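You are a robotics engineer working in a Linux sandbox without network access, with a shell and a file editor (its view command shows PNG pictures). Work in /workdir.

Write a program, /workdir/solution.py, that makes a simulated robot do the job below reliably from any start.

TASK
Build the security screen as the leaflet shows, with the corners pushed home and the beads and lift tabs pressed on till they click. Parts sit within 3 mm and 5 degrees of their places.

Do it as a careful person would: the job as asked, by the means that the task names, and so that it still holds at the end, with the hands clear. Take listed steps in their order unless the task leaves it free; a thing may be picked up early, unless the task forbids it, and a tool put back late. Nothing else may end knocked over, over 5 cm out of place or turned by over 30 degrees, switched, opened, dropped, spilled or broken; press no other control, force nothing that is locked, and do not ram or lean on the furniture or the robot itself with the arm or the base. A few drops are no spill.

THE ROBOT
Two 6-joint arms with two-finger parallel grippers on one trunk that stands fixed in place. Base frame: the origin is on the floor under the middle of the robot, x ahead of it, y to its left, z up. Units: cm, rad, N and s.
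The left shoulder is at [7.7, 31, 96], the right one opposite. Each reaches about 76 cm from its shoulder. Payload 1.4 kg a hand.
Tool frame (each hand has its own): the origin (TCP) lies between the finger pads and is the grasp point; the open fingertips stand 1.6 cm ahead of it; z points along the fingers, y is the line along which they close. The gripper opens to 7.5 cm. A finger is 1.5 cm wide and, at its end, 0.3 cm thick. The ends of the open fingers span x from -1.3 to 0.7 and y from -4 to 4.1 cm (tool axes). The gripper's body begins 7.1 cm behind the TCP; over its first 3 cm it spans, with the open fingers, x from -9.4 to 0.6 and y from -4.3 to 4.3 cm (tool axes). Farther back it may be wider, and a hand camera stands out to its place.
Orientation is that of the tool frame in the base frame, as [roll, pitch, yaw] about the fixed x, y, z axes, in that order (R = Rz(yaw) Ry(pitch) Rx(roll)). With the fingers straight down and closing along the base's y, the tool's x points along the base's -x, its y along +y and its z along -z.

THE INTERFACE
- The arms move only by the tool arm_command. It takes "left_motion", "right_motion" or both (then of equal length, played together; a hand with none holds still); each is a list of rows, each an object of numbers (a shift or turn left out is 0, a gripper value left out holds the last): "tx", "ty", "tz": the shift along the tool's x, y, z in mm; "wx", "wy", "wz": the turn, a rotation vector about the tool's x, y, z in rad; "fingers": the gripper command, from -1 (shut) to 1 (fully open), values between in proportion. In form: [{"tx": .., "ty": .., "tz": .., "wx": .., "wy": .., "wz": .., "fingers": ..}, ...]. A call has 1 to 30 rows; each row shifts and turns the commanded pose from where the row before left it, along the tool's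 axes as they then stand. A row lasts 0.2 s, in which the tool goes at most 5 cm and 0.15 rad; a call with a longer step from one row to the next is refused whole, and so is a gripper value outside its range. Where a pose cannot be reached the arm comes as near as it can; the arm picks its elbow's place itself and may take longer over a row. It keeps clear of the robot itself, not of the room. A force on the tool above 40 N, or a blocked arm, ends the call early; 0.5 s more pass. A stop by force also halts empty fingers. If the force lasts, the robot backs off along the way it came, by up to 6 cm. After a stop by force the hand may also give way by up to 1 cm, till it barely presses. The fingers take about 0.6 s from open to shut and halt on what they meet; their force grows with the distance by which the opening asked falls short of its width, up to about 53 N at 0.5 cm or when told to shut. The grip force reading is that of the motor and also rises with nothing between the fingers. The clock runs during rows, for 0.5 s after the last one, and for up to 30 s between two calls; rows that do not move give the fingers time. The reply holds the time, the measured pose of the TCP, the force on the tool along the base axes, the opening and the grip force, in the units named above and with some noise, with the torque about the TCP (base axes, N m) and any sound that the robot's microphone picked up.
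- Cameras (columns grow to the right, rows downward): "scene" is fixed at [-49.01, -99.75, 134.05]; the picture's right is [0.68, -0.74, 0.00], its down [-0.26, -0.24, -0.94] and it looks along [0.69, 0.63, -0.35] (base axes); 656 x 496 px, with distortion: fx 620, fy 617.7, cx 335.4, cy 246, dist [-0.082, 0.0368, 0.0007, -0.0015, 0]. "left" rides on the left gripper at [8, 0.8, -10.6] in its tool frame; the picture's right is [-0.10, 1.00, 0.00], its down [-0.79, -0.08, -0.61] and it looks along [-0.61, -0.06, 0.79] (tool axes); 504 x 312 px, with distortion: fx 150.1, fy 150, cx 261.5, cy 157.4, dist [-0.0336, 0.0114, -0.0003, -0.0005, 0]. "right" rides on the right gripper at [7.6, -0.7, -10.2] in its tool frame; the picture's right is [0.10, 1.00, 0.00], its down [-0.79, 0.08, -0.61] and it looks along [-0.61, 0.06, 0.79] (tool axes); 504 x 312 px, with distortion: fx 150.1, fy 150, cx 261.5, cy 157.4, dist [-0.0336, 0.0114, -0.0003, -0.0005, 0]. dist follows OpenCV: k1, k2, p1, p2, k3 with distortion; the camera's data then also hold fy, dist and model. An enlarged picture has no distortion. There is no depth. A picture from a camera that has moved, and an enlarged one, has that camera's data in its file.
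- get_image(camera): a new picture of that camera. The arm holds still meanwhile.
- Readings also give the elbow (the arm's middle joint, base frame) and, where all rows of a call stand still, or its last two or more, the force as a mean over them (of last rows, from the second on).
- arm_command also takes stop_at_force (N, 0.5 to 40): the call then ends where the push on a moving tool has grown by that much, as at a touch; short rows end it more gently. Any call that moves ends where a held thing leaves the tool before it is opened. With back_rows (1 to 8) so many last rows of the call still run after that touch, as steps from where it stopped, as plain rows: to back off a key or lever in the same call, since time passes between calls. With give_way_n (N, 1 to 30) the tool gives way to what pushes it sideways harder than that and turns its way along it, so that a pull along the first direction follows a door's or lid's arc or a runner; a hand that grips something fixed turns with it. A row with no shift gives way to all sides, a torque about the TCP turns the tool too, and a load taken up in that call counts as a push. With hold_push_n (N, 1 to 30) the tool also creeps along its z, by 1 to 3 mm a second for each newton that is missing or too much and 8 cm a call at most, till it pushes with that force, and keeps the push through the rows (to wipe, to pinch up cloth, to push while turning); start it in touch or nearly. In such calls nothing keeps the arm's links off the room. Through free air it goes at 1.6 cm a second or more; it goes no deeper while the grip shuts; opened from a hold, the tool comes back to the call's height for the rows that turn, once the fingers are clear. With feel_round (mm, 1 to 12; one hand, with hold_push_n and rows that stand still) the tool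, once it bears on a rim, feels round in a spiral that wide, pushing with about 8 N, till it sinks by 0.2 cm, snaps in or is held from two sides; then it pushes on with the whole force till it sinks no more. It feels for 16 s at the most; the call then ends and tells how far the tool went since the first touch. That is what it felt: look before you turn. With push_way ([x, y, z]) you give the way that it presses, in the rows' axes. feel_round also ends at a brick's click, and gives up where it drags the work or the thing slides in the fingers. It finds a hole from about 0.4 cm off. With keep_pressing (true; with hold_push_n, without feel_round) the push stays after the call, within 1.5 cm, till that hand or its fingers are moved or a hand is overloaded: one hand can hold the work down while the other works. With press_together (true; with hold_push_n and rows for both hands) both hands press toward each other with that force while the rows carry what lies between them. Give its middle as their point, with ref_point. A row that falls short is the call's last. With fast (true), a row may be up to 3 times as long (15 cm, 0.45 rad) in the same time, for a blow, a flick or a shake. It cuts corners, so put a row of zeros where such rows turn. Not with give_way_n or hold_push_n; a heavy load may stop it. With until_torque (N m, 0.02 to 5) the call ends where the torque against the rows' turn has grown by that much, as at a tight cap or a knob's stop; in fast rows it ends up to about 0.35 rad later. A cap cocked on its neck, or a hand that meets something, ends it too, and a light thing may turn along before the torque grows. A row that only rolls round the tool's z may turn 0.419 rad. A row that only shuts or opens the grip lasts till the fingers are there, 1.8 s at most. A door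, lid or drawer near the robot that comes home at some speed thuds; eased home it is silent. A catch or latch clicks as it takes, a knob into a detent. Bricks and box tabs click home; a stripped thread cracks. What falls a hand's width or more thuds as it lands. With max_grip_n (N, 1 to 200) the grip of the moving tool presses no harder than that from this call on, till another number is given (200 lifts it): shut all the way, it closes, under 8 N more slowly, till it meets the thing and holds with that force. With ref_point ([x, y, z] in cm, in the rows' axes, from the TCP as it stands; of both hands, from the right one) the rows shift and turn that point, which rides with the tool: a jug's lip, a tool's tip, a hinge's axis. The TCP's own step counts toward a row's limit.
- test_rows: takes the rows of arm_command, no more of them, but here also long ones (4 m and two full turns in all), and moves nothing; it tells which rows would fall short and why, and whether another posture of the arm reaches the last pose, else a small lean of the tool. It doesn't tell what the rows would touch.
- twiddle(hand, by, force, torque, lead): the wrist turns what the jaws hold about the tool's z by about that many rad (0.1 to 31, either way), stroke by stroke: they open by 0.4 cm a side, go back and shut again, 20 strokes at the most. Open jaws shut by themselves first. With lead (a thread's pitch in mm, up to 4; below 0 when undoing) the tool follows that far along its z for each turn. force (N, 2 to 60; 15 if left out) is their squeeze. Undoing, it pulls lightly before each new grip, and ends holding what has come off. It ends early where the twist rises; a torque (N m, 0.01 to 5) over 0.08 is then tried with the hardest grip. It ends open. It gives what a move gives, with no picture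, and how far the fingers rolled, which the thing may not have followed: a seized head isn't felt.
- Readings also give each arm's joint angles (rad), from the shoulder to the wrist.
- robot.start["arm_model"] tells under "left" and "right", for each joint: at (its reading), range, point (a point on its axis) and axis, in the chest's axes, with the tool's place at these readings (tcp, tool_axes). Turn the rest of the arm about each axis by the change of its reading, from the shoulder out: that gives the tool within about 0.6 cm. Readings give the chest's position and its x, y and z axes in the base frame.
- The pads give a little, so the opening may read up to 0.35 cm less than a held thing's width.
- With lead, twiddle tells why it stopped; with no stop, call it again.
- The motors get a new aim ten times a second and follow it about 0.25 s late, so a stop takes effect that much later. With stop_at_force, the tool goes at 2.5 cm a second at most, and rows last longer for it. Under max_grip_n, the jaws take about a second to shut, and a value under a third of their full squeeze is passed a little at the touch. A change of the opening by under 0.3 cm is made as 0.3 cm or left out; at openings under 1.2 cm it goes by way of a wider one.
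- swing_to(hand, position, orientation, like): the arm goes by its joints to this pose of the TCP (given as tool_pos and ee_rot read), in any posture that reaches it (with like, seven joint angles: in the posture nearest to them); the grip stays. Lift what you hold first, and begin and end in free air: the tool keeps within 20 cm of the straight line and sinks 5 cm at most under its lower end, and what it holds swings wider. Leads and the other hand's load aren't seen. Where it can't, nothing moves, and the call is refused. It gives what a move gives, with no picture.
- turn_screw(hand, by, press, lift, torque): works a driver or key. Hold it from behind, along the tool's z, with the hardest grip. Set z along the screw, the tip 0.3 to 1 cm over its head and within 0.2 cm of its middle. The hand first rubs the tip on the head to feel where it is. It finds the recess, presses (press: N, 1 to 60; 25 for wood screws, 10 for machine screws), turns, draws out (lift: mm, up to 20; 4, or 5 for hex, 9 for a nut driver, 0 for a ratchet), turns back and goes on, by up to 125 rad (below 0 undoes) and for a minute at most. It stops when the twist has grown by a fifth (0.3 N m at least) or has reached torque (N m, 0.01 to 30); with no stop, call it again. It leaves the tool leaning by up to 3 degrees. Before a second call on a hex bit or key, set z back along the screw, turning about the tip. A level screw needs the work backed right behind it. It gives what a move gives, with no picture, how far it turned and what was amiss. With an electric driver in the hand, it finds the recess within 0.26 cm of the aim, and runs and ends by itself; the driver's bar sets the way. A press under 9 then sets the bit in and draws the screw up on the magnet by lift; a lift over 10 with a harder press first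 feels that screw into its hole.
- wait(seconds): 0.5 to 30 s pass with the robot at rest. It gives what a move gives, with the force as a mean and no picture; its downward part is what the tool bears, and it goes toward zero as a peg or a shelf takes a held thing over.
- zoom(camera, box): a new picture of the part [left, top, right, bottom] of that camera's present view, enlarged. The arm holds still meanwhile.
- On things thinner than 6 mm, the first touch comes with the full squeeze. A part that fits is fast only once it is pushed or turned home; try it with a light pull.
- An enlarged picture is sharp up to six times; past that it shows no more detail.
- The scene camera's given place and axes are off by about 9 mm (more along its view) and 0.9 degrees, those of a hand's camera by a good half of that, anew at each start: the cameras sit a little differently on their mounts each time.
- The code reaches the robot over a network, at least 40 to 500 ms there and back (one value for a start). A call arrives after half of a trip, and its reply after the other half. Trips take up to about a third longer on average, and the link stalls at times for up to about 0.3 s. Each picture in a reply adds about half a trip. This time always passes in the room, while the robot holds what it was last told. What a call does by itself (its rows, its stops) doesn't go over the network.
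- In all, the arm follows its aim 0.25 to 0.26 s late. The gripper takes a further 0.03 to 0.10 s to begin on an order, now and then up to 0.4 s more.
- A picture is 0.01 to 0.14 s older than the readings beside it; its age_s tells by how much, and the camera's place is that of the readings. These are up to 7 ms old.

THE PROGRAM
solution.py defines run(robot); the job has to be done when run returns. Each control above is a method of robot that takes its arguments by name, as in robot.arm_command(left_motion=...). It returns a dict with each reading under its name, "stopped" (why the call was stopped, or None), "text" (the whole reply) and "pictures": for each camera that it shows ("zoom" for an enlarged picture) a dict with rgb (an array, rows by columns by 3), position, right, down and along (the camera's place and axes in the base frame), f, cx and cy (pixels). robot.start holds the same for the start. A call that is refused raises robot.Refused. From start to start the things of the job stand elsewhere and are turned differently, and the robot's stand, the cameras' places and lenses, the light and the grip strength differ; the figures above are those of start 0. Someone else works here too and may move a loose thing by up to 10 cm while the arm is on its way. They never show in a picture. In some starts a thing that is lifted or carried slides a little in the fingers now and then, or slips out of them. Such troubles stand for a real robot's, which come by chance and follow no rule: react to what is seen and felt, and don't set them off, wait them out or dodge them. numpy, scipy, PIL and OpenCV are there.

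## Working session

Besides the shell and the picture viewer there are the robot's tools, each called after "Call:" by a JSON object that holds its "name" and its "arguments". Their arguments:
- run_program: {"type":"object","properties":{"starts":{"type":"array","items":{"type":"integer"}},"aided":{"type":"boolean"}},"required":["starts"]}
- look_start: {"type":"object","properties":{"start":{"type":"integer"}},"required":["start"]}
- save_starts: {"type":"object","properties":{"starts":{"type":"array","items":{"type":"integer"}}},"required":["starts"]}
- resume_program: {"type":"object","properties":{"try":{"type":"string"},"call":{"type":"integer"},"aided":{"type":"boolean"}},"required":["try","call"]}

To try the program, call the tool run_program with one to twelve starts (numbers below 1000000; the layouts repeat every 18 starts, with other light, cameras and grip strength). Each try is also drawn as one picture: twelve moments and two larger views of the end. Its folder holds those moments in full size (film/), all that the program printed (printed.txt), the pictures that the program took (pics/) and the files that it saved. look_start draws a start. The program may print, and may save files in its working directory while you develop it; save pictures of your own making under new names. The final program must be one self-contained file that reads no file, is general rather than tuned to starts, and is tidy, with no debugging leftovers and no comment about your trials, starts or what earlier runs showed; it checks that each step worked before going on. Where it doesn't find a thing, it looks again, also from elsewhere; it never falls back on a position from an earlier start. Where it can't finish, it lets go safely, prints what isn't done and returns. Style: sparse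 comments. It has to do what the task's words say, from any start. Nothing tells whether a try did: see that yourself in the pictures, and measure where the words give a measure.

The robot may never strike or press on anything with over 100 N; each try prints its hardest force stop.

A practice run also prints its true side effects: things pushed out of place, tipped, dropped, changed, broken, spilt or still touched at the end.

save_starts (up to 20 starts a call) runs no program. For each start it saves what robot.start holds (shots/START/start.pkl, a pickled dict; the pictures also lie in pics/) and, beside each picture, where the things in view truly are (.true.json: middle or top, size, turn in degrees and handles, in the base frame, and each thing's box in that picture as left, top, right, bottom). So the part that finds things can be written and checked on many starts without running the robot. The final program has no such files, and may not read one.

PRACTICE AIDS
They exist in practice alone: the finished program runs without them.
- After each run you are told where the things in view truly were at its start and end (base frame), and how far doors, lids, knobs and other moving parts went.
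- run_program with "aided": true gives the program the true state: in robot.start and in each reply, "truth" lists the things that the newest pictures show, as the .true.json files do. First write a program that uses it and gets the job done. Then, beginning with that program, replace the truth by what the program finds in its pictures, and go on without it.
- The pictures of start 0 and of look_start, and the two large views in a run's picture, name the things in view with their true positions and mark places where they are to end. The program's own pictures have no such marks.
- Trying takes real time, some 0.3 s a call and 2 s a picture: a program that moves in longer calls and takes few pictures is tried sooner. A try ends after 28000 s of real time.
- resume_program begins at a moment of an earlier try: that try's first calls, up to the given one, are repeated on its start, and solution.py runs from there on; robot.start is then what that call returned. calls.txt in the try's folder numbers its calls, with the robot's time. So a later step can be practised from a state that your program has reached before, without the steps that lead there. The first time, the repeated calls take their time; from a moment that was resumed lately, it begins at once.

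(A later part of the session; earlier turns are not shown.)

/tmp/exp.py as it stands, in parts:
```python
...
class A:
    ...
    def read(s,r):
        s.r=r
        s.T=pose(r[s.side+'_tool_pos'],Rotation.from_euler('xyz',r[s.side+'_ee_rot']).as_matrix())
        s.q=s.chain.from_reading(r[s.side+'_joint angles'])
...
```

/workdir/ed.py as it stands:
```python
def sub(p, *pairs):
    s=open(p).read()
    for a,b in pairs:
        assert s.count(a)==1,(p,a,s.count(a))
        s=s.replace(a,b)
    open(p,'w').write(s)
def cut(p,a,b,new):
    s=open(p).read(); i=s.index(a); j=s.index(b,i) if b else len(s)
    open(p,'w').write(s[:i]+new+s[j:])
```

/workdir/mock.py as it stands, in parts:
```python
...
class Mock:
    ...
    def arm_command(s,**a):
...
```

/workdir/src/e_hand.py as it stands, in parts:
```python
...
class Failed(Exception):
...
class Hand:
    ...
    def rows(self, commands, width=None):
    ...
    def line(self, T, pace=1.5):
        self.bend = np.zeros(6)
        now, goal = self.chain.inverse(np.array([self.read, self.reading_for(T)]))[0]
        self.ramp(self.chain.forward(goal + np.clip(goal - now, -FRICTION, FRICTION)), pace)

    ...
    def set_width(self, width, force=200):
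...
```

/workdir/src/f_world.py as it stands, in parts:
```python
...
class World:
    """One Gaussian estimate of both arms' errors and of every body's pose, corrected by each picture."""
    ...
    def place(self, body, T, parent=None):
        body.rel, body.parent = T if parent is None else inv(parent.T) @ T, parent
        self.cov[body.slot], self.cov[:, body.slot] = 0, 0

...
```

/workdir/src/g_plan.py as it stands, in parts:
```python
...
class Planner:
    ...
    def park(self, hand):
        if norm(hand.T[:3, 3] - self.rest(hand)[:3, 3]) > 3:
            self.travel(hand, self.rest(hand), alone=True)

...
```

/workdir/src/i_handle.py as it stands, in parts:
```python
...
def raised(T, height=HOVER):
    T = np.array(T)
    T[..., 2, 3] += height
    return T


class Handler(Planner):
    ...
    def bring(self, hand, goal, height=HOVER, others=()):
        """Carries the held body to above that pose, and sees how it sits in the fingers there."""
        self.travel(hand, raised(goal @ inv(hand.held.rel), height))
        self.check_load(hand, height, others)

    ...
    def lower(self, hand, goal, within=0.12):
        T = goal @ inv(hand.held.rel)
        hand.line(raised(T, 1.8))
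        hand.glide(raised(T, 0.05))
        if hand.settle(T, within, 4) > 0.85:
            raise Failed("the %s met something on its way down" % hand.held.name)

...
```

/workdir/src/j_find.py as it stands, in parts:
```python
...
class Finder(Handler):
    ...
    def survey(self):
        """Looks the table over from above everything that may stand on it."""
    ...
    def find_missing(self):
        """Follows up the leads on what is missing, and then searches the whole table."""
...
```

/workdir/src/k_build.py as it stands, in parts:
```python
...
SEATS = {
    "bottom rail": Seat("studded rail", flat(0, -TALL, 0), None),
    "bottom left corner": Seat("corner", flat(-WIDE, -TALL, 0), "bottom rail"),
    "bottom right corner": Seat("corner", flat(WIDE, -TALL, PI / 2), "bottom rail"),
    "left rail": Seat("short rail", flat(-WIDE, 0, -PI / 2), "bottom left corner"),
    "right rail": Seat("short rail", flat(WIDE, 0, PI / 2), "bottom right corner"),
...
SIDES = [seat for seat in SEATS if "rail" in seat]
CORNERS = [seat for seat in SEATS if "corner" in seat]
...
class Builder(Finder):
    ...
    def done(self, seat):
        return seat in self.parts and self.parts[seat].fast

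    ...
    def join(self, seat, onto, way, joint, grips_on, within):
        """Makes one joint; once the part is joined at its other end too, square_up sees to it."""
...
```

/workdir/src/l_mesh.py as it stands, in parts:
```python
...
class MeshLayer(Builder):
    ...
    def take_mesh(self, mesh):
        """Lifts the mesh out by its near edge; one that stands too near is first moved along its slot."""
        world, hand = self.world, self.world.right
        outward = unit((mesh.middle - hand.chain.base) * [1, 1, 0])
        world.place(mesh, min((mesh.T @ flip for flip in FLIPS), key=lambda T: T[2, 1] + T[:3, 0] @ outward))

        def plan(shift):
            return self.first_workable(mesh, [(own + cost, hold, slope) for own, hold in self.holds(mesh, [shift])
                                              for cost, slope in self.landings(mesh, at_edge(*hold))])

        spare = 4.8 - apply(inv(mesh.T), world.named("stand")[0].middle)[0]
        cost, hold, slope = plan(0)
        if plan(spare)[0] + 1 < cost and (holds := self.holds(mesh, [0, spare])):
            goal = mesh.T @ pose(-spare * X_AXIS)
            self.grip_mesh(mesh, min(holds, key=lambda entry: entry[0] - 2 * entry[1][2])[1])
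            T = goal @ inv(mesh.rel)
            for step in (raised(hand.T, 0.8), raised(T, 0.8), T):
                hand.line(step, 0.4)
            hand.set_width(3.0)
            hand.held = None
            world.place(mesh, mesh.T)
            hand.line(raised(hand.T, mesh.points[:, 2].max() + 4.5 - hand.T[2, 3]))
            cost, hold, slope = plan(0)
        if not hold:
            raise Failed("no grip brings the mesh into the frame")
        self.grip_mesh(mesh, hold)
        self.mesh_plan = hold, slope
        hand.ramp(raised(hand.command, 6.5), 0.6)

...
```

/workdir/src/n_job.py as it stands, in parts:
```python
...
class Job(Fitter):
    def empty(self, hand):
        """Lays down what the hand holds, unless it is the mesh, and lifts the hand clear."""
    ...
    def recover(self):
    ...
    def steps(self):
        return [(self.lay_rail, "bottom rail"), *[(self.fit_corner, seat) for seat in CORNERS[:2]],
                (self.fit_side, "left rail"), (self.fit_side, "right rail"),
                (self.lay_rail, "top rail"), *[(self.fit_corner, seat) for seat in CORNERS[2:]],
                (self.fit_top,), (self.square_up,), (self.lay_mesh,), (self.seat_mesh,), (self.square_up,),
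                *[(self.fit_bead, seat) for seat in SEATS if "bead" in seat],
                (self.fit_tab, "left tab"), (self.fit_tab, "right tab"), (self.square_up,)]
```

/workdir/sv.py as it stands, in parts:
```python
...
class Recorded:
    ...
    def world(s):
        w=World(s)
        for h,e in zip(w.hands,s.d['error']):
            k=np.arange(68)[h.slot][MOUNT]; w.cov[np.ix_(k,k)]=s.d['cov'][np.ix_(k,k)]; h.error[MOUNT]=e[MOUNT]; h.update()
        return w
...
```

```bash
cd /workdir && cat src/m_trim.py src/i_handle.py src/e_hand.py
```

```text
# ---------------------------------------------------------------- beads and tabs

TAB_TRIES = 0.15 * np.array([(0, 0), (0, 0), (1, 0), (-1, 0), (0, 1), (0, -1), (2, 0), (-2, 0)])


def tab_grips():
    """By the fin, with the fingertips just above the foot."""
    return grips_at(Body("tab", pose(TOP * UP)), (0, 0, 0), Y_AXIS, 0.34, 1.12, tilts=TILTS[2:6])


def bead_grips(bead, height):
    """Those from which the camera sees both ends."""
    places = np.outer((-1, 1), bead.shape.points[:, 0].max() - np.array([8.0, 6.5])).ravel()
    return [grip for place in places for grip in grips_at(bead, (place, 0, 0), Y_AXIS, 1.1, height, 0.3 * abs(place))
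            if grip.rel[0, 0] * place > 0]


class Fitter(MeshLayer):
    def take_for(self, seat, part, grips):
        """Brings a part to above the white tube beside its seat, where it shows best."""
        hand, goals = self.world.left, [raised(self.seat_of(seat), 0.6) @ flat(0, 0, turn) for turn in (0, PI)]
        goal = self.take(part, goals, grips, [hand], list(self.parts.values()))[1]
        hand.clicked = False
        self.unsettle(0.1, 0.008)
        self.bring(hand, shifted(goal, -1.6 * ("bead" in seat) * self.seat_of(seat)[:3, 1]), 2.4)

    def over_seat(self, seat, offset):
        """The tool's pose that has the held part that far from its seat."""
        part, goal = self.world.left.held, self.seat_of(seat) @ pose(offset)
        return goal @ flat(0, 0, PI * (goal[:3, 0] @ part.T[:3, 0] < 0)) @ inv(part.rel)

    def hover(self, seat, offset, within):
        hand, part = self.world.left, self.world.left.held
        T = self.over_seat(seat, offset)
        hand.glide(T, 0.5)
        hand.settle(T, within, 4)
        self.world.doubt([part], 0.03, 0.003, lying=False)
        self.unsettle(0.03, 0.002)
        ends = apply(part.T, np.outer((-1, 1), X_AXIS) * part.shape.points[:, 0].max())
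        self.world.look(hand, *[around(end, 2.5) for end in ends] if "bead" in seat else [around(part.middle, 3)])

    def fit_bead(self, seat):
        world, hand = self.world, self.world.left
        if self.done(seat):
            return
        for _ in range(3):
            if seat not in self.parts:
                bead = self.spare(seat, self.seat_of(seat)[None, :3, 3])
                self.take_for(seat, bead, bead_grips(bead, 0.62 if bead.T[2, 3] < TOP + 0.3 else HEIGHT + 0.08))
                for offset, within in (((0, -1.6, 2.1), 0.3), ((0, 0.05, 1.9), 0.15), ((0, 0.05, 1.45), 0.06)):
                    self.hover(seat, offset, within)
                hand.settle(self.over_seat(seat, (0, 0.05, 1.35)), 0.05, 8)
                hand.glide(self.over_seat(seat, (0, 0.05, 0.5)), 0.3)
                hand.settle(self.over_seat(seat, (0, 0.05, 0.5)), 0.06, 4)
                hand.set_width(hand.width + 0.6)
                hand.held, self.parts[seat] = None, bead
                world.place(bead, raised(self.seat_of(seat), 0.1))
                hand.line(raised(hand.T), 1.2)
            bead = self.parts[seat]
            for place in (0, -6, 6):
                if self.press_home(self.touch(hand, apply(bead.T, (place, 0, 1.2)), list(self.parts.values()))):
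                    self.fasten(seat)
                hand.line(raised(hand.T, 3))
                if bead.fast:
                    return
            del self.parts[seat]
        raise Failed("the %s does not click" % seat)

    def press_home(self, T):
        """Presses down at T, harder and harder, until a click is heard."""
        hand = self.world.left
        trim = between(hand.reading_for(hand.T), hand.command) * [1, 1, 0, 1, 1, 1]
        with suppress(Failed):
            for force in (3, 8, 12, 16, 20, 24, 28):
                if not hand.clicked:
                    hand.press(nudged(T, trim), -force * UP)
                    trim += 0.3 * between(hand.T, T) * [1, 1, 0, 1, 1, 1]
        hand.press(hand.T, -0.5 * UP)
        clicked, hand.clicked = hand.clicked, False
        return clicked

    def stand_up(self, tab):
        """Turns a tab that lies on its side far enough for it to fall on its foot."""
        axis = unit(np.cross(tab.T[:3, 2], UP))
        base = nudged(tab.T, np.r_[0, 0, 0, 62 * DEG * axis])
        base[2, 3] += TOP + 0.03 - apply(base, tab.shape.points)[:, 2].min()
        grips = [g for z in (0.6, 0.8) for height in (0.2, 0.4) for g in grips_at(tab, (0, 0, z), X_AXIS, 2.8, height, height)]
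        poses, cost = self.free_places(tab, base)
        onward = self.effort(self.world.left, tab_grips(), [resting(tab, T) for T in poses]).min(1).clip(max=8)
        choices = []
        for hand in self.world.hands:
            now = self.usable(hand, self.fitting(tab, grips), tab.T, [tab])
            if now:
                total = cost + onward + (self.effort(hand, now, poses) + self.effort(hand, now, tab.T)).min(1)
                choices += [(total[i], i, hand, now) for i in np.argsort(total)[:40] if total[i] < np.inf]
        for _, i, hand, now in sorted(choices, key=lambda choice: choice[0]):
            grip = self.best_way(tab, hand, now, [poses[i]])[1]
            if grip:
                self.pick(hand, tab, grip)
                self.bring(hand, poses[i])
                self.lower(hand, poses[i])
                hand.set_width(hand.width + 1.4)
                self.world.let_go(hand)
                hand.line(raised(hand.T), 1.2)
                self.world.forget(tab)
                return self.find_missing()
        turning = [g for g in grips if -0.45 < (base @ g.rel)[2, 0] * -1 < 0.68]
        self.relay(tab, [(hand, turning) for hand in self.world.hands])

    def fit_tab(self, seat):
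        hand, place = self.world.left, self.seat_of(seat)[None, :3, 3]
        if self.done(seat):
            return
        self.parts.pop(seat, None)
        for _ in range(5):
            tab = self.spare(seat, place)
            if tab.T[2, 2] > 0.9:
                break
            self.stand_up(tab)
        else:
            raise Failed("a tab does not stand up")
        self.take_for(seat, tab, tab_grips())
        for x, y in TAB_TRIES:
            for height, within in ((1.8, 0.15), (0.9, 0.06)):
                self.hover(seat, (x, y, height), within)
            hand.settle(self.over_seat(seat, (x, y, 0.65)), 0.04, 8)
            T = self.over_seat(seat, (x, y, 0.1))
            hand.glide(T, 0.2)
            if self.press_home(T):
                hand.set_width(hand.width + 1.2)
                hand.held, self.parts[seat] = None, tab
                self.fasten(seat)
                return hand.line(raised(hand.T))
            hand.line(raised(hand.T, 2.5), 0.8)
            self.unsettle(0.2, 0.01)
            self.check_load(hand)
        raise Failed("the %s does not click" % seat)


# ---------------------------------------------------------------- taking things up and laying them down

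def around(point, radius=4.0):
    return np.asarray(point) + radius * np.array([(1, 0, 0), (-1, 0, 0), (0, 1, 0), (0, -1, 0)])


def raised(T, height=HOVER):
    T = np.array(T)
    T[..., 2, 3] += height
    return T


class Handler(Planner):
    def __init__(self, world):
        super().__init__(world)
        self.parts = {}

    @property
    def bench(self):
        """Axes at the fence's middle: x away from the robot, y along the fence."""
        fence = self.world.named("fence")[0].T
        return fence @ flat(0, 0, PI / 2 * np.sign(fence[0, 1]))

    def on_table(self, points):
        return (abs(apply(inv(self.bench), points)[..., :2] - (14, 0)) < (24, 59)).all(-1)

    def footprint(self, body, T=None):
        return self.load_dots(body, body.T if T is None else T)[:, :2]

    def in_the_way(self, dots, margin, ignore=()):
        """The groups that lie within that margin of those places on the table."""
        tree = cKDTree(dots[:, :2])
        return [b for b in self.world.bodies if b.parent is None and b not in ignore
                and tree.query(self.footprint(b))[0].min() < margin]

    def fitting(self, body, grips):
        """The grips in which only the pads touch the body's group."""
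        group, keep = body.group, []
        for grip in grips:
            dots = np.vstack([HAND_BALLS, finger_dots(grip.width + 0.3)])
            if gap_to(carry((body.T @ grip.rel)[None], dots), group, 0.5)[0] > 0.1:
                keep.append(grip)
        return keep

    def usable(self, hand, grips, T, ignore):
        """The grips that the hand can have, and rise from, with their body at T."""
        keep = []
        for opening in {grip.opening for grip in grips}:
            alike = [grip for grip in grips if grip.opening == opening]
            poses = T @ np.array([grip.rel for grip in alike])
            gaps = [self.clearance(hand, raised(poses, z), opening, ignore, partner=False) for z in (0, HOVER)]
            keep += [grip for grip, low, high in zip(alike, *gaps) if low > CLEAR and high > 0.6]
        return keep

    def effort(self, hand, grips, poses):
        """For each pose of the body and each grip, its cost, which grows towards the joints' limits."""
        q, room = hand.joints(np.reshape(poses, (-1, 1, 4, 4)) @ np.array([grip.rel for grip in grips]))
        room = np.minimum(room, q[..., 2] - hand.chain.low[2] - 0.22)
        return np.where(room > 0.04, 0.12 / np.maximum(room, 0.04), np.inf) + [grip.cost / 2 for grip in grips]

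    def best_way(self, body, hand, grips, goals, ignore=()):
        """The cost, grip and goal with which the hand best brings the body to one of the goals."""
        group = body.group
        grips = self.usable(hand, grips, body.T, group + list(ignore))
        ways = [(np.inf, None, None)]
        for goal in goals:
            for grip in self.usable(hand, grips, goal, group + list(ignore)):
                ways.append((self.effort(hand, [grip], [body.T, goal]).sum(), grip, goal))
        return min(ways, key=lambda way: way[0])

    def free_places(self, body, upright=None, keep_off=None, count=1500):
        """Poses in which the body would lie clear of all else, and what each costs."""
        base = body.T if upright is None else upright
        dots = self.footprint(body, base)
        centre = dots.mean(0)
        spots = apply(self.bench, self.random.uniform((-9, -50, 0), (28, 58, 0), (count, 3)))
        turns = self.random.uniform(-PI, PI, count) * self.random.choice([0.2, 1], count)
        moves = np.array([flat(x, y, turn) @ pose((*-centre, 0)) for (x, y, _), turn in zip(spots, turns)])
        dots = dots[np.unique(np.floor(dots / 1.2), axis=0, return_index=True)[1]]
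        placed = carry(moves, np.c_[dots, np.full(len(dots), TOP)])
        fine = self.on_table(placed).all(1)
        cost = 0.02 * norm(spots[:, :2] - centre)
        for other in self.world.bodies:
            if other.parent is None and other is not body:
                gap = cKDTree(self.footprint(other)).query(placed[..., :2], distance_upper_bound=12)[0].min(1)
                fine &= gap > (7 if other.name in ("mesh", "leaflet") else 2.6)
                cost += 3 / (gap + 0.1) ** 2
        if keep_off is not None:
            fine &= cKDTree(keep_off[:, :2]).query(placed[..., :2])[0].min(1) > 3.8
        cost += 6 * (cKDTree(self.reserved[:, :2]).query(placed[..., :2])[0].min(1) < 3.8)
        return (moves @ base)[fine], cost[fine]

    def relay(self, body, wanted, keep_off=None):
        """Lays the body somewhere free, if possible where one of the wanted (hand, grips) can take it."""
        poses, cost = self.free_places(body, keep_off=keep_off)
        group, grips = body.group, self.fitting(body, all_grips(body))
        onward = np.min([self.effort(hand, some, poses).min(1) for hand, some in wanted], axis=0)
        central = 12 + 0.3 * norm(apply(inv(self.bench), poses[:, :3, 3])[:, :2])
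        choices = []
        for hand in self.world.hands:
            now = self.usable(hand, grips, body.T, group)
            if now:
                total = cost + np.minimum(onward, central)
                total += (self.effort(hand, now, poses) + self.effort(hand, now, body.T)).min(1)
                choices += [(total[i], i, hand, now) for i in np.argsort(total)[:25] if total[i] < np.inf]
        fallback = None
        for _, i, hand, now in sorted(choices, key=lambda choice: choice[0]):
            grip = self.best_way(body, hand, now, [poses[i]])[1]
            if grip and (onward[i] > central[i] or any(self.usable(h, some, poses[i], group) for h, some in wanted)):
                fallback = hand, grip, poses[i]
                break
            fallback = fallback or grip and (hand, grip, poses[i])
        if not fallback:
            return self.rake(body)
        hand, grip, goal = fallback
        self.pick(hand, body, grip)
        self.put(hand, goal)

    def rake(self, body):
        """Hooks the fingertips behind a part that can't be gripped, and draws it towards the arm."""
        world, dots, choices = self.world, apply(body.T, body.shape.dots), []
        loose = [b for b in world.named(*LOOSE) if b not in self.parts.values()]
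        for hand, turn, aside, tilt in itertools.product(world.hands, np.arange(-4, 5) * 0.35, (0, -3, 3, -7, 7), TILTS[3:9]):
            heading = np.arctan2(*(body.middle - hand.chain.base)[1::-1]) + turn
            axes = flat(*body.middle[:2], heading) @ pose(aside * Y_AXIS)
            local, stroke = apply(inv(axes), dots), -9 * axes[:3, 0]
            if abs(local[:, 1]).min() > 0.8:
                continue
            behind = local[abs(local[:, 1]) < 2, 0].max() + 1.1 + tilt
            T = tips_at(apply(axes, behind * X_AXIS), facing(heading, tilt), 0.4)
            path = [shifted(T, share * stroke + z * UP) for share, z in ((0.25, 0), (0.5, 0), (0.75, 0), (1, 0), (1, HOVER))]
            if (self.clearance(hand, [T, raised(T)], 2.5, partner=False).min() > CLEAR
                    and self.clearance(hand, path, 2.5, loose, partner=False).min() > CLEAR):
                swept = self.in_the_way(np.vstack([dots + share * stroke for share in np.linspace(0, 0.9, 6)]), 1.0)
                cost = self.effort(hand, [Grip(ORIGIN, 0, 0)], T).sum() + abs(turn) + 0.1 * abs(aside) + tilt
                cost += sum(1 if b in loose else 20 for b in swept) + self.random.uniform(0, 0.5)
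                choices.append((cost, hand, T, stroke, swept))
        if choices:
            _, hand, T, stroke, swept = min(choices, key=lambda choice: choice[0])
            rel = inv(body.T) @ T
            self.travel(hand, raised(T), 2.5)
            world.doubt([body], 0.25, 0.025)
            self.inspect(hand, [body], around(T[:3, 3], 5))
            T = body.T @ rel
            for goal in (raised(T, 2), T, shifted(T, stroke), shifted(T, 0.85 * stroke + HOVER * UP)):
                hand.line(goal, 0.7)
            for moved in [b for b in swept if b in loose]:
                moved.rel = shifted(moved.T, 0.7 * stroke)
                world.forget(moved)
        raise Failed("the %s could not be gripped where it lay" % body.name)
< truncated lines 292-313 >
...ge(10):
            loose = [b for b in self.in_the_way(dots, 2.6, ignore) if b.name not in FIXTURES + ("mesh",)]
            if not loose:
                return
            body = min(loose, key=lambda b: b.middle[0])
            self.relay(body, [(self.world.left, self.fitting(body, all_grips(body)))], dots)
        raise Failed("the work place can't be cleared")

    def inspect(self, hand, bodies, *subjects, wide=True):
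        """Looks, and makes sure that those bodies are where they are taken to be."""
        world, known, lost = self.world, [body.rel for body in bodies], []
        world.look(hand, *subjects, wide=wide)
        for body, before in zip(bodies, known):
            lying = body.name != "mesh" and (body.parent is None or body.points[:, 2].min() < TOP + 0.6)
            for spread in (0.3, 0.9, 0.3, 0):
                score, amount, _ = world.agreement(hand, world.pictures, [body])
                steady = norm(between(before, body.rel) * [1, 1, 1, 4, 4, 4]) < 0.25
                if amount < 2 or not spread or steady and score > 0.55:
                    break
                before = body.rel
                world.refit(hand, [body], spread, lying)
            if score < 0.35 and amount >= 2:
                lost.append(body)
        strays = world.strays(hand) if wide and world.bodies else []
        for body in lost + [b for b in strays if b not in [*bodies, *self.parts.values()] and b.name in LOOSE]:
            world.forget(body)
        if lost:
            raise Failed("the %s is not where it was" % lost[0].name)

    def pick(self, hand, body, grip, lift=HOVER):
        self.travel(hand, raised(body.T @ grip.rel), grip.opening)
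        self.world.doubt(body.group, 0.25, 0.025)
        self.inspect(hand, [body], around(apply(body.T @ grip.rel, (0, 0, 1)), 5))
        T = body.T @ grip.rel
        hand.line(raised(T, 2))
        hand.settle(raised(T, 2), 0.25, 2)
        hand.glide(raised(T, 0.05))
        if hand.settle(T, 0.1, 4) > 0.3 and hand.settle(T, 0.25, 3) > 0.35:
            raise Failed("the fingers met something at the %s" % body.name)
        self.close_on(hand, body, grip.width)
        self.world.look(hand, around(apply(hand.T, (0, 0, 1)), 6), wide=False)
        if lift:
            hand.line(raised(hand.T, lift), 1.0)

    def close_on(self, hand, body, width):
        hand.set_width(0)
        if not -0.4 < hand.width - width < 0.2:
            hand.set_width(width + 1.4)
            raise Failed("the fingers missed the %s" % body.name)
        self.world.hold(hand, body)
        hand.grip_width = hand.width

    def bring(self, hand, goal, height=HOVER, others=()):
        """Carries the held body to above that pose, and sees how it sits in the fingers there."""
        self.travel(hand, raised(goal @ inv(hand.held.rel), height))
        self.check_load(hand, height, others)

    def check_load(self, hand, height=HOVER, others=()):
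        body = hand.held
        if abs(hand.width - hand.grip_width) > 0.3:
            raise Failed("the %s slipped from the fingers" % body.name)
        self.world.doubt(body.group, 0.08, 0.01, lying=False)
        self.inspect(hand, [body, *others], np.vstack([around(apply(hand.T, (0, 0, 1)) - z * UP, 6) for z in (0, height)]))

    def lower(self, hand, goal, within=0.12):
        T = goal @ inv(hand.held.rel)
        hand.line(raised(T, 1.8))
        hand.glide(raised(T, 0.05))
        if hand.settle(T, within, 4) > 0.85:
            raise Failed("the %s met something on its way down" % hand.held.name)

    def release(self, hand, level=TOP, spare=1.4, others=()):
        body = hand.held
        hand.set_width(hand.width + spare)
        self.world.let_go(hand, level)
        hand.line(raised(hand.T), 1.2)
        self.inspect(hand, [body, *others], around(hand.T[:3, 3] - (HOVER + 1) * UP, 6))

    def put(self, hand, goal, slide=(0, 0, 0)):
        """Lays the held body down and slides it the last of the way."""
        start = shifted(goal, -np.array(slide))
        self.bring(hand, start)
        self.lower(hand, start)
        if any(slide):
            hand.line(goal @ inv(hand.held.rel), 0.3)
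            hand.settle(goal @ inv(hand.held.rel), 0.08, 2)
        self.release(hand)

# ---------------------------------------------------------------- one arm

TOP = 74.0
OPEN = 7.5
ROW_KEYS = ("tx", "ty", "tz", "wx", "wy", "wz")

# What separates an arm's readings from its true pose, and how large each part may be.
OFFSET, SAG, STRETCH, BASE, TOOL, MOUNT, SLACK = (slice(a, b) for a, b in (
    (0, 6), (6, 10), (10, 16), (16, 19), (19, 22), (22, 28), (28, 34)))
ARM_SPREAD = np.r_[0.007, 0.005, 0.007, 0.05, 0.03, 0.04, 0.0003, 0.0006, 0.0025, 0.005, [0.004] * 4, 0.01, 0.002,
                   [0.15] * 3, 0.25, 0.12, 0.35, 0.4, 0.4, 1.2, [0.006] * 3, [0.07] * 3, [0.0035] * 3]
MID_POSTURE = np.array([0, 0.8, 1.3, 1.0, 0, 0])
STIFFNESS = np.array([8000, 8000, 8000, 1000, 1000, 1000])  # N cm per rad
FRICTION = np.array([0.15, 0.42, 0.33, 0.42, 0.27, 0.24]) * DEG  # how far a moving joint trails its command
FLEX = 0.07  # the links' unread bending, as a share of the joints' give


class Failed(Exception):
    pass


class Hand:
    def __init__(self, robot, side):
        self.robot, self.side = robot, side
        self.chain = Chain(robot.start["arm_model"][side], np.array(robot.start["chest position"]))
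        self.out = np.sign(self.chain.base[1])
        self.error = np.zeros(len(ARM_SPREAD))
        self.error[SAG] = 0, 0, 0.0085, 0.015
        self.mount = np.eye(4)
        self.covers = [Body("cover", np.eye(4), FINGER_COVERS[s], self) for s in (-1, 1)]
        self.palm = Body("palm", np.eye(4), PALM, self)
        self.boom = Body("boom", np.eye(4), CAMERA_BOOM, self)
        self.held = self.slot = None
        self.bend, self.lead = np.zeros(6), np.zeros(6)
        self.clicked, self.swaying, self.out_of_step = False, False, True
        self.take_reading(robot.start)
        self.mount = inv(self.read) @ Picture(robot.start["pictures"][side]).given
        self.update()
        self.command, self.looked_from = self.read, self.q

    def take_reading(self, reply):
        turn = Rotation.from_euler("xyz", reply[self.side + "_ee_rot"]).as_matrix()
        self.read = pose(reply[self.side + "_tool_pos"], turn)
        self.q = self.chain.from_reading(reply[self.side + "_joint angles"])
        self.width = reply[self.side + "_width"]
        for sign, cover in zip((-1, 1), self.covers):
            cover.rel = pose((0, sign * self.width / 2, 0))
        self.update()

    def joint_errors(self, q):
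        points, axes, T = self.chain.frames(q)
        centres = np.vstack([(points[1:4] + points[2:5]) / 2, points[4] + 6 * T[:3, 2]])
        weights = np.array([0.144, 0.096, 0.046, 0.108])
        load = np.array([np.cross(UP, weights[min(j - 1, 3):] @ (centres[min(j - 1, 3):] - points[j])) @ axes[j]
                         for j in range(1, 5)])
        return self.error[OFFSET] + np.r_[0, self.error[SAG] * load, 0] + self.error[STRETCH] * (q - MID_POSTURE)

    def update(self):
        """Works out the true poses of tool and camera from the readings."""
        self.true_q = self.q + self.joint_errors(self.q) - self.bend
        T = nudged(self.chain.forward(self.true_q), between(self.chain.forward(self.q), self.read))
        self.T = nudged(shifted(T, self.error[BASE]) @ pose(self.error[TOOL]), self.error[SLACK])
        self.camera = self.T @ self.mount @ nudged(np.eye(4), self.error[MOUNT])

    def sensitivity(self):
        """How tool and camera shift, and turn about the base frame's origin, with each of the arm's errors."""
        kept, T, camera = self.error, self.T, self.camera
        columns = []
        for step in np.eye(len(kept)) * 1e-6:
            self.error = kept + step
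            self.update()
            columns.append(np.r_[between(ORIGIN, self.T @ inv(T)), between(ORIGIN, self.camera @ inv(camera))] / 1e-6)
        self.error = kept
        self.update()
        return np.split(np.array(columns).T, 2)

    def reading_for(self, T):
        T = shifted(nudged(T, -self.error[SLACK]) @ pose(-self.error[TOOL]), -self.error[BASE])
        q = self.chain.inverse(T)[0]
        return self.chain.forward(q - self.joint_errors(q - self.error[OFFSET]))

    def joints(self, T):
        """True joint angles for true poses, and the angle left to the nearest limit."""
        T = np.array(T)
        T[..., :3, 3] -= self.error[BASE]
        q, room = self.chain.inverse(T)
        motor = q - self.error[OFFSET]
        return q, np.minimum(room + 0.03, np.minimum(motor - self.chain.low, self.chain.high - motor).min(-1))

    def rows(self, commands, width=None):
        rows = []
        for command in commands:
            step, self.command = inv(self.command) @ command, command
            rows.append(dict(zip(ROW_KEYS, map(float, np.r_[10 * step[:3, 3], rotvec(step)]))))
            if width is not None:
                rows[-1]["fingers"] = float(np.clip(2 * width / OPEN - 1, -1, 1))
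        return rows

    def send(self, commands, width=None, **options):
        angles, room = self.chain.inverse(np.array([self.command, *commands]))
        if room[1:].min() < 0.01:
            angles = angles.clip(self.chain.low + 0.01, self.chain.high - 0.01)
            commands = self.paced([self.chain.forward(q) for q in angles[1:]], 4.8)
        for step in np.diff(angles, axis=0):
            self.lead = np.clip(self.lead + step, -FRICTION, FRICTION)
        self.swaying = norm(angles[-1] - angles[-2]) > 0.03
        for start in range(0, len(commands), 30):
            motion = {self.side + "_motion": self.rows(commands[start:start + 30], width)}
            reply = self.robot.arm_command(**motion, **options)
            self.take_reading(reply)
            self.clicked |= "snap" in reply["text"] or "click" in reply["text"]
            if reply["stopped"] or self.side + " hand out of reach" in reply["text"]:
                self.command, self.bend, self.out_of_step = self.read, np.zeros(6), True
                self.update()
                raise Failed("the %s arm was stopped" % self.side)

    def calm(self):
        for _ in range(6):
            if self.swaying:
                before = self.read
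                self.take_reading(self.robot.wait(seconds=0.5))
                self.swaying = norm(between(before, self.read) * [1, 1, 1, 15, 15, 15]) > 0.08

    def catch_up(self):
        """The commanded pose is never read out; it shows in where the tool hangs in free air."""
        self.calm()
        shown = self.chain.forward(self.chain.inverse(self.read)[0] + self.lead)
        self.command = nudged(self.command, between(self.command, shown) * (1 if self.out_of_step else 0.4))
        self.out_of_step = False

    def paced(self, targets, pace, turn=0.145):
        commands = [self.command]
        for target in targets:
            last, step = commands[-1], between(commands[-1], target)
            count = int(max(norm(step[:3]) / pace, norm(step[3:]) / turn)) + 1
            commands += [nudged(last, step * k / count) for k in range(1, count + 1)]
        return commands[1:]

    def ramp(self, command, pace=1.5):
        self.send(self.paced([command], pace, 0.1))

    def follow(self, path, pace, width=None):
        self.send(self.paced([self.reading_for(T) for T in path], pace), width)

    def line(self, T, pace=1.5):
        self.bend = np.zeros(6)
        now, goal = self.chain.inverse(np.array([self.read, self.reading_for(T)]))[0]
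        self.ramp(self.chain.forward(goal + np.clip(goal - now, -FRICTION, FRICTION)), pace)

    def glide(self, T, pace=0.8):
        """Goes on in the same direction, with the lead that the command already has."""
        self.ramp(nudged(self.command, between(self.T, T)), pace)

    def settle(self, T, within=0.05, tries=5, at=(0, 0, 0)):
        """Leads the command past T until the joints' friction has let that point of the tool get there."""
        point = pose(at)
        for _ in range(tries):
            miss = between(self.T @ point, T @ point)
            if norm(miss[:3]) < within and norm(miss[3:]) < max(within / 8, 0.006) or norm(self.push) > 5:
                break
            aim = nudged(self.command @ point, 0.85 * miss) @ inv(point)
            now, goal = self.chain.inverse(np.array([self.command, aim]))[0]
            slack = FRICTION * np.sign(goal - now) - self.lead
            self.ramp(self.chain.forward(goal + slack * np.minimum(2 * abs(goal - now) / FRICTION, 0.55)))
        return norm(between(self.T @ point, T @ point)[:3])

    def bear_down(self, force, depth):
        """Lowers the tool until it rests on something with about that force, by that depth at most."""
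        heights, free = [np.inf, self.T[2, 3]], np.clip(self.push[2], -1.5, -0.8)
        for _ in range(int(depth / 0.15) + 14):
            if self.push[2] < free - force and heights[-2] - heights[-1] < 0.07 or heights[-1] < heights[1] - depth:
                break
            self.ramp(shifted(self.command, -0.15 * UP))
            heights.append(self.T[2, 3])

    def compliance(self, q):
        """How far each joint gives to a force at the fingertips."""
        points, axes, T = self.chain.frames(q)
        return np.cross(axes, apply(T, (0, 0, 1.1)) - points) / STIFFNESS[:, None]

    @property
    def push(self):
        """The force with which the fingertips press, told by how far the joints trail their command."""
        lag = self.chain.inverse(self.command)[0] - self.q
        return np.linalg.lstsq(self.compliance(self.true_q), lag, rcond=None)[0]

    def strength(self, T, way):
        """The force that can be asked along that way at T before a joint's command meets its limit."""
        q = self.chain.inverse(self.reading_for(T))[0]
        give = self.compliance(q) @ way
        return np.min(np.where(give > 0, self.chain.high - 0.04 - q, q - self.chain.low - 0.04) / (abs(give) + 1e-9))

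    def press(self, T, force):
        """Winds the joints up so that the tool, resting at T, presses with that force and stays upright."""
        q = self.chain.inverse(self.reading_for(T))[0]
        force = unit(force) * np.clip(self.strength(T, unit(force)), 0, norm(force))
        give = self.compliance(self.true_q) @ force
        start = self.chain.inverse(self.command)[0]
        count = int(norm((q + give - start) * [40, 40, 30, 20, 20, 10]) / 1.0) + 1
        self.bend = FLEX * give
        self.send([self.chain.forward(angles) for angles in np.linspace(start, q + give, count + 1)[1:]])

    def set_width(self, width, force=200):
        self.send([self.command], width, max_grip_n=force)
        for _ in range(4):
            before = self.width
            if abs(before - width) < 0.15:
                break
            self.send([self.command])
            if abs(before - self.width) < 0.05:
                break
```

```bash
cd /workdir && head -20 src/a_math.py && python3 - <<'E'
exec(open('ed.py').read())
sub('src/e_hand.py', ("""            motion = {self.side + "_motion": self.rows(commands[start:start + 30], width)}
            reply = self.robot.arm_command(**motion, **options)
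""", """            before, rows = self.command, self.rows(commands[start:start + 30], width)
            try:
                reply = self.robot.arm_command(**{self.side + "_motion": rows}, **options)
            except self.robot.Refused:
                self.command = before
                raise Failed("a move of the %s arm was refused" % self.side)
"""))
sub('src/l_mesh.py', ("self.mesh_plan = hold, slope\n", "self.mesh_plan, self.mesh_home = (hold, slope), mesh.T\n"))
open('src/n_job.py','a').write('''
    def perform(self, step, *seat):
        self.find_missing()
        step(*seat)

    def work(self):
        """Goes through the steps; after a mishap it takes stock and goes on with what is left."""
        mishaps = Counter()
        while sum(mishaps.values()) < 25 and max(mishaps.values(), default=0) < 8:
            step = None
            try:
                if mishaps:
                    self.recover()
                else:
                    self.survey()
                for step in self.steps():
                    self.perform(*step)
                return True
            except Failed as mishap:
                print("Taking stock, since %s." % mishap)
                mishaps[step] += 1
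        return False

    def withdraw(self, hand):
        self.empty(hand)
        if hand.held:
            self.bring(hand, self.mesh_home, 6.5)
            self.lower(hand, self.mesh_home)
            hand.set_width(3.0)
            self.world.place(hand.held, self.mesh_home)
            hand.held = None
            hand.line(raised(hand.T, 13))
        self.park(hand)


def run(robot):
    cv2.setNumThreads(1)
    job = Job(World(robot))
    built = job.work()
    for hand in job.world.hands:
        with suppress(Failed):
            job.withdraw(hand)
    missing = [seat for seat in SEATS if seat not in job.parts or seat not in SIDES + CORNERS and not job.done(seat)]
    print("The screen is built." if built else "Not done: " + (", ".join(missing) or "pushing the corners home"))
''')
E
grep -n "^SIDES\|^CORNERS\|^from\|^import" src/*.py; cat src/k_build.py
```

```text
import itertools
from collections import namedtuple
from contextlib import suppress

import cv2
import numpy as np
from scipy import ndimage
from scipy.spatial import ConvexHull, cKDTree
from scipy.spatial.distance import cdist
from scipy.spatial.transform import Rotation

PI = np.pi
DEG = PI / 180
UP = np.array([0.0, 0.0, 1.0])
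ORIGIN = np.eye(4)


# ---------------------------------------------------------------- poses

def rot(vector):
src/a_math.py:1:import itertools
src/a_math.py:2:from collections import namedtuple
src/a_math.py:3:from contextlib import suppress
src/a_math.py:5:import cv2
src/a_math.py:6:import numpy as np
src/a_math.py:7:from scipy import ndimage
src/a_math.py:8:from scipy.spatial import ConvexHull, cKDTree
src/a_math.py:9:from scipy.spatial.distance import cdist
src/a_math.py:10:from scipy.spatial.transform import Rotation
src/k_build.py:26:SIDES = [seat for seat in SEATS if "rail" in seat]
src/k_build.py:27:CORNERS = [seat for seat in SEATS if "corner" in seat]


# ---------------------------------------------------------------- the screen

# For each seat, in the leaflet's order: the part, its pose in the screen's axes (x along the studded rail,
# y towards the top rail), and the seat that it hangs on.
Seat = namedtuple("Seat", "part place anchor")
WIDE, TALL = LONG / 2 + SHOULDER, SHORT / 2 + SHOULDER
SEATS = {
    "bottom rail": Seat("studded rail", flat(0, -TALL, 0), None),
    "bottom left corner": Seat("corner", flat(-WIDE, -TALL, 0), "bottom rail"),
    "bottom right corner": Seat("corner", flat(WIDE, -TALL, PI / 2), "bottom rail"),
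    "left rail": Seat("short rail", flat(-WIDE, 0, -PI / 2), "bottom left corner"),
    "right rail": Seat("short rail", flat(WIDE, 0, PI / 2), "bottom right corner"),
    "top rail": Seat("top rail", flat(0, TALL, PI), "right rail"),
    "top left corner": Seat("corner", flat(-WIDE, TALL, -PI / 2), "top rail"),
    "top right corner": Seat("corner", flat(WIDE, TALL, PI), "top rail"),
    "mesh": Seat("mesh", flat(0, 0, 0, LEDGE), "bottom rail"),
    "left bead": Seat("short bead", flat(1.6 - WIDE, 0, -PI / 2, 0.45), "left rail"),
    "right bead": Seat("short bead", flat(WIDE - 1.6, 0, PI / 2, 0.45), "right rail"),
    "bottom bead": Seat("brown bead", flat(0, 1.6 - TALL, 0, 0.45), "bottom rail"),
    "top bead": Seat("black bead", flat(0, TALL - 1.6, PI, 0.45), "top rail"),
    "left tab": Seat("tab", flat(-STUD, -TALL, 0, HEIGHT), "bottom rail"),
    "right tab": Seat("tab", flat(STUD, -TALL, 0, HEIGHT), "bottom rail"),
}
SIDES = [seat for seat in SEATS if "rail" in seat]
CORNERS = [seat for seat in SEATS if "corner" in seat]
JOINTS = [(corner, rail) for corner in CORNERS for rail in SIDES if rail.split()[0] in corner]
OPPOSITE = dict(zip(SIDES, SIDES[::-1]))
RUN_UP = TANG + 0.8
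TRIM = np.array([1.8, 1.8, 0.6, 0.09, 0.09, 0.05])


def joint_axes(corner, rail):
    """In the screen's axes: the origin at the tang's root, x along the tang."""
    start = SEATS[corner].place[:2, 3]
    way = unit(SEATS[rail].place[:2, 3] - start)
    return flat(*(start + SHOULDER * way), np.arctan2(way[1], way[0]), HEIGHT / 2)


def joints_across(rail):
    """The joints between a rail's two corners and the rails that run across it."""
    return [(corner, other) for corner, other in JOINTS if other != rail and (corner, rail) in JOINTS]


class Builder(Finder):
    @property
    def site(self):
        x, y = self.bench[:2, 3]
        return flat(max(x + 1.5, 40), y + 29, -PI / 2, TOP)

    @property
    def reserved(self):
        return apply(self.site, grid((-17, 18), (-11, 14)))

    def screen(self, seat="bottom rail"):
        """The screen's axes, as the part in that seat has them."""
        return self.parts[seat].T @ inv(SEATS[seat].place) if seat else self.site

    def seat_of(self, seat):
        return self.screen(SEATS[seat].anchor) @ SEATS[seat].place

    def fasten(self, seat):
        self.world.place(self.parts[seat], self.seat_of(seat), self.parts[SEATS[seat].anchor])

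    def done(self, seat):
        return seat in self.parts and self.parts[seat].fast

    def play(self, corner, rail):
        """The gap at a joint, how far the tube's mouth lies to the side of the tang's axis, and the angle."""
        axes = joint_axes(corner, rail)
        mouth = inv(self.screen(corner) @ axes) @ self.screen(rail) @ axes
        return np.array([*mouth[:2, 3], yaw_of(mouth)])

    def engaged(self, joint):
        return set(joint) <= set(self.parts) and (abs(self.play(*joint)) < (TANG - 0.4, 0.5, 0.2)).all()

    def skew(self):
        """How far the top corners are from lying square above the bottom ones."""
        a, b, c, d = (self.parts[seat].T[:3, 3] for seat in CORNERS)
        return (c + d - a - b) @ unit(b + d - a - c) / 2

    def unsettle(self, shift, turn):
        """Allows for the frame's parts having slid, as far as their joints let them."""
        plays = {joint: self.play(*joint) for joint in JOINTS if self.engaged(joint)}
        self.world.loosen([b for b in self.parts.values() if b.parent is None], shift, turn)
        for joint, (gap, _, angle) in plays.items():
            self.world.tie([self.parts[seat] for seat in joint], lambda: self.play(*joint),
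                           (max(gap, 0), 0, 0.7 * angle), (1.5 * shift, 0.04, 0.025))

    def outline(self, seats):
        return np.vstack([around(self.parts[seat].middle, 3.5) for seat in seats])

    def view_frame(self, shift=0.2):
        """Measures all that is built, from above."""
        hand, corners = self.world.left, [seat for seat in CORNERS if seat in self.parts]
        self.vantage(hand, np.vstack([part.points for part in self.parts.values()]))
        self.unsettle(shift, shift / 12)
        self.inspect(hand, [self.parts[s] for s in SIDES + CORNERS if s in self.parts], *[self.outline([seat]) for seat in corners])

    def spare(self, seat, near):
        loose = [b for b in self.world.named(SEATS[seat].part) if b not in self.parts.values()]
        return min(loose, key=lambda b: cKDTree(near[:, :2]).query(b.middle[:2])[0]
                   + 3 * cKDTree(self.reserved[:, :2]).query(b.middle[:2])[0] - 300 * b.T[2, 2])

    def lay_rail(self, seat):
        if seat in self.parts:
            return
        rail = self.world.named(SEATS[seat].part)[0]
        screen = self.site if seat == "bottom rail" else self.screen() @ pose(RUN_UP * Y_AXIS)
        goal = screen @ SEATS[seat].place
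        area = self.footprint(rail, goal)
        if seat == "top rail":
            area = np.vstack([area, apply(self.screen(), grid((-10, 11), (-7, 12)))[:, :2]])
        self.clear(area, [rail, *self.parts.values()])
        hand, goal = self.take(rail, [goal], hands=[self.world.left])
        self.put(hand, goal)
        self.parts[seat] = rail

    def fit_corner(self, seat):
        joint = seat, SEATS[seat].anchor
        way = joint_axes(*joint)[:3, 0]
        free_tang = X_AXIS if SEATS[seat].place[:3, 1] @ way > 0.5 else Y_AXIS
        self.join(seat, joint[1], way, joint, lambda corner: corner_grips(corner, free_tang), 0.13)

    def fit_side(self, seat):
        places = -SEATS[seat].place[1, 0] * np.array([2, 0, 4])
        self.join(seat, "bottom rail", -Y_AXIS, (SEATS[seat].anchor, seat),
                  lambda rail: [g for rank, x in enumerate(places) for g in rail_grips(rail, x, 0.3 * rank)], 0.6)

    def join(self, seat, onto, way, joint, grips_on, within):
        """Makes one joint; once the part is joined at its other end too, square_up sees to it."""

        def grips(part):
            """Those with the camera over the joint are better."""
            return [Grip(g.rel, g.width, g.cost - (SEATS[seat].place @ g.rel)[:3, 0] @ way) for g in grips_on(part)]

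        for _ in range(4):
            if seat not in self.parts:
                self.line_up(seat, onto, way, grips)
            elif self.engaged(joint) and (self.play(*joint)[0] < within or all(self.engaged(j) for j in JOINTS if seat in j)):
                return
            else:
                self.seize(self.parts[seat], grips(self.parts[seat]))
            self.slide_on(seat, [onto], way, [joint])
        raise Failed("the %s does not go home" % seat)

    def fit_top(self):
        """Swings the side rails until their mouths are as far apart as the tangs, and slides the top on."""
        hand, joints = self.world.left, joints_across("top rail")
        if all(self.engaged(joint) for joint in joints):
            return
        for _ in range(4):
            self.view_frame()
            if (max(self.play(corner, "top rail")[0] for corner, _ in joints) > 0.25
                    or not all(self.engaged(joint) for joint in JOINTS if joint not in joints)):
                raise Failed("a joint has come open")
            spread = self.play(*joints[1])[1] - self.play(*joints[0])[1] - 0.05
            if abs(spread) < 0.17 or any(self.engaged(joint) for joint in joints):
                break
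            turns = {"left rail": -spread / (SHORT - 1), "right rail": spread / (SHORT - 1)}
            seat = min(turns, key=lambda s: abs(yaw_of(inv(self.screen()) @ self.screen(s)) + turns[s]))
            rail, mouth = self.parts[seat], SEATS[seat].place[1, 0]
            self.seize(rail, rail_grips(rail, 4.5 * mouth))
            pivot = pose(-mouth * (SHORT / 2 - 1) * X_AXIS)
            hand.settle(rail.T @ pivot @ flat(0, 0, turns[seat].clip(-0.03, 0.03)) @ inv(rail.rel @ pivot), 0.04, 4)
            self.release(hand)
        self.push_in("top rail")
        if not all(self.engaged(joint) for joint in joints):
            raise Failed("the top does not go on")

    def seize(self, part, grips):
        """Grips a part of the frame where it lies."""
        grip = self.best_way(part, self.world.left, grips, [part.T], list(self.parts.values()))[1]
        if not grip:
            raise Failed("the %s can't be gripped where it lies" % part.name)
        self.pick(self.world.left, part, grip, 0)

    def push_in(self, seat):
        """Pushes a rail, with its two corners, squarely towards the opposite one until that gives way too."""
        hand, rail, joints = self.world.left, self.parts[seat], joints_across(seat)
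        way, bead = SEATS[seat].place[:3, 1], self.parts.get(seat.replace("rail", "bead"))
        rail.riders = [self.parts[corner] for corner, _ in joints]
        self.seize(rail, grips_at(rail, (0, 0.58, 0), Y_AXIS, TUBE + 1.15, 0.65) if bead
                   else grips_at(rail, (0, 0, 0), Y_AXIS, TUBE, 0.65 if "mesh" in self.parts else 0.45))
        plays = np.array([self.play(*joint) for joint in joints])
        if plays[:, 0].min() > TANG + 0.1 and abs(plays[:, 1].mean()) > 0.2:
            # Dragged along the table, the rail would leave a corner behind.
            goal = shifted(hand.T, plays[:, 1].mean() * np.cross(UP, rail.T[:3, 1]))
            for T in (raised(hand.T, 0.7), raised(goal, 0.7), goal):
                hand.line(T, 0.4)
            hand.settle(goal, 0.08, 3)
        self.vantage(self.world.right, self.outline(CORNERS))
        beyond = max(self.play(*joint)[0] for joint in joints_across(OPPOSITE[seat]))
        beyond += 0.15 + abs(self.skew()) * all(self.engaged(joint) for joint in joints)
        self.slide_on(seat, [other for _, other in joints], way, joints, beyond)

    def square_up(self):
        for _ in range(7):
            self.view_frame()
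            if not all(self.engaged(joint) for joint in JOINTS):
                raise Failed("a joint has come open")
            gaps = {seat: max(self.play(*joint)[0] for joint in joints_across(seat)) for seat in SIDES}
            if max(gaps.values()) < 0.1 and abs(self.skew()) < 0.13:
                return
            homeward = (inv(self.screen()) @ self.site)[:3, 3].clip(-2, 2)
            self.push_in(max(SIDES, key=lambda s: max(gaps[s], 0.7 * gaps[OPPOSITE[s]], 0.08)
                             + 0.01 * SEATS[s].place[:3, 1] @ homeward))
        raise Failed("the frame does not close")

    def line_up(self, seat, onto, way, grips_on):
        """Sets a part down a run-up short of its seat, and grips it anew so that it lies flat."""
        hand = self.world.left

        def at(gap):
            return self.screen(onto) @ shifted(SEATS[seat].place, -gap * way)

        area = np.vstack([apply(at(gap), SHAPES[SEATS[seat].part].dots) for gap in (0, RUN_UP)])
        part = self.spare(seat, area)
        self.clear(area, [part, *self.parts.values()])
        self.take(part, [at(RUN_UP)], hands=[hand], grips=self.usable(hand, grips_on(part), at(0), [part]))
        self.unsettle(0.15, 0.015)
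        self.bring(hand, at(RUN_UP), others=[self.parts[SEATS[seat].anchor]])
        self.lower(hand, at(RUN_UP))
        self.release(hand)
        self.parts[seat] = part
        self.seize(part, grips_on(part))

    def slide_on(self, seat, onto, way, joints, beyond=0.0):
        """Slides the held part home along the table, watching how the loose parts ahead of it give way."""
        world, hand, part = self.world, self.world.left, self.parts[seat]
        watched = [self.parts[s] for s in joints[0]] if len(joints) == 1 else [part]
        trim, start = between(hand.reading_for(hand.T), hand.command), hand.T
        gaps, moved, waits, wiggle = np.array([self.play(*joint)[0] for joint in joints]), 0.0, 0, 0
        allowed, extra = gaps.max() + 1.5, beyond
        for step in range(30):
            self.unsettle(0.05 + 0.35 * abs(moved) * (gaps.min() < TANG + 0.5), 0.008)
            world.loosen(part.group, 0.04, 0.004)
            if len(joints) > 1:
                world.look(world.right, self.outline(CORNERS), self.outline(CORNERS[1::2]), wide=step == 0)
            spots = np.vstack([around((self.screen(joint[0]) @ joint_axes(*joint))[:3, 3], 6) for joint in joints])
            self.inspect(hand, watched, spots, wide=step == 0)
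            plays = np.array([self.play(*joint) for joint in joints])
            last_gaps, gaps, (gap, offset) = gaps, plays[:, 0], plays[:, :2].mean(0)
            beyond -= moved * (last_gaps.max() < 0.15)
            if gaps.max() < (0.1 if last_gaps.max() < 0.15 and step else 0.035) and beyond <= 0:
                break
            screen = nudged(self.screen(onto[0]), between(self.screen(onto[0]), self.screen(onto[-1])) / 2)
            ahead = screen[:3, :3] @ way
            if between(start, hand.T)[:3] @ ahead + gaps.max() > allowed + extra * (gaps.max() < TANG - 0.4):
                break
            side = np.cross(UP, ahead)
            miss = between(hand.T, screen @ SEATS[seat].place @ inv(part.rel))
            free = np.clip(gap - 0.7, 0, 1)
            miss[:3] = miss[2] * UP + (free * offset + (1 - free) * (len(joints) == 1) * miss[:3] @ side) * side
            stride = 0.3 if gap > TANG - 0.5 else np.clip(gap + 0.08 + beyond / 2, 0.15, 0.6)
            if gaps.min() > TANG + 0.45 or gaps.min() > TANG - 0.15 and abs(offset) > 0.25:
                stride = gaps.min() - TANG - 0.25
            elif gaps.min() > TANG and abs(offset) > 0.07 and waits < 4:
                stride, waits = 0, waits + 1
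            stuck = moved > 0.08 and gap < TANG + 0.2 and ((last_gaps - gaps < 0.4 * moved) & (gaps > 0.1)).any()
            wiggle = (-np.sign(wiggle) or 1) * stuck * (len(joints) == 1 or gap > 1)
            last, aim = hand.T, nudged(hand.T, miss + np.r_[stride * ahead + 0.08 * wiggle * side, np.zeros(3)])
            aim = nudged(aim, np.r_[np.zeros(3), 0.012 * wiggle * (len(joints) == 1) * UP])
            hand.ramp(nudged(hand.reading_for(aim), trim), 0.25)
            lag = between(hand.T, aim)
            lag[2] = max(lag[2], -0.04 * (hand.push[2] + 1.5))
            trim = np.clip(trim + 0.6 * lag, -TRIM, TRIM)
            moved = between(last, hand.T)[:3] @ ahead
        hand.line(hand.T)
        self.unsettle(0.2, 0.015)
        self.release(hand, others=[b for b in watched if b is not part])
```

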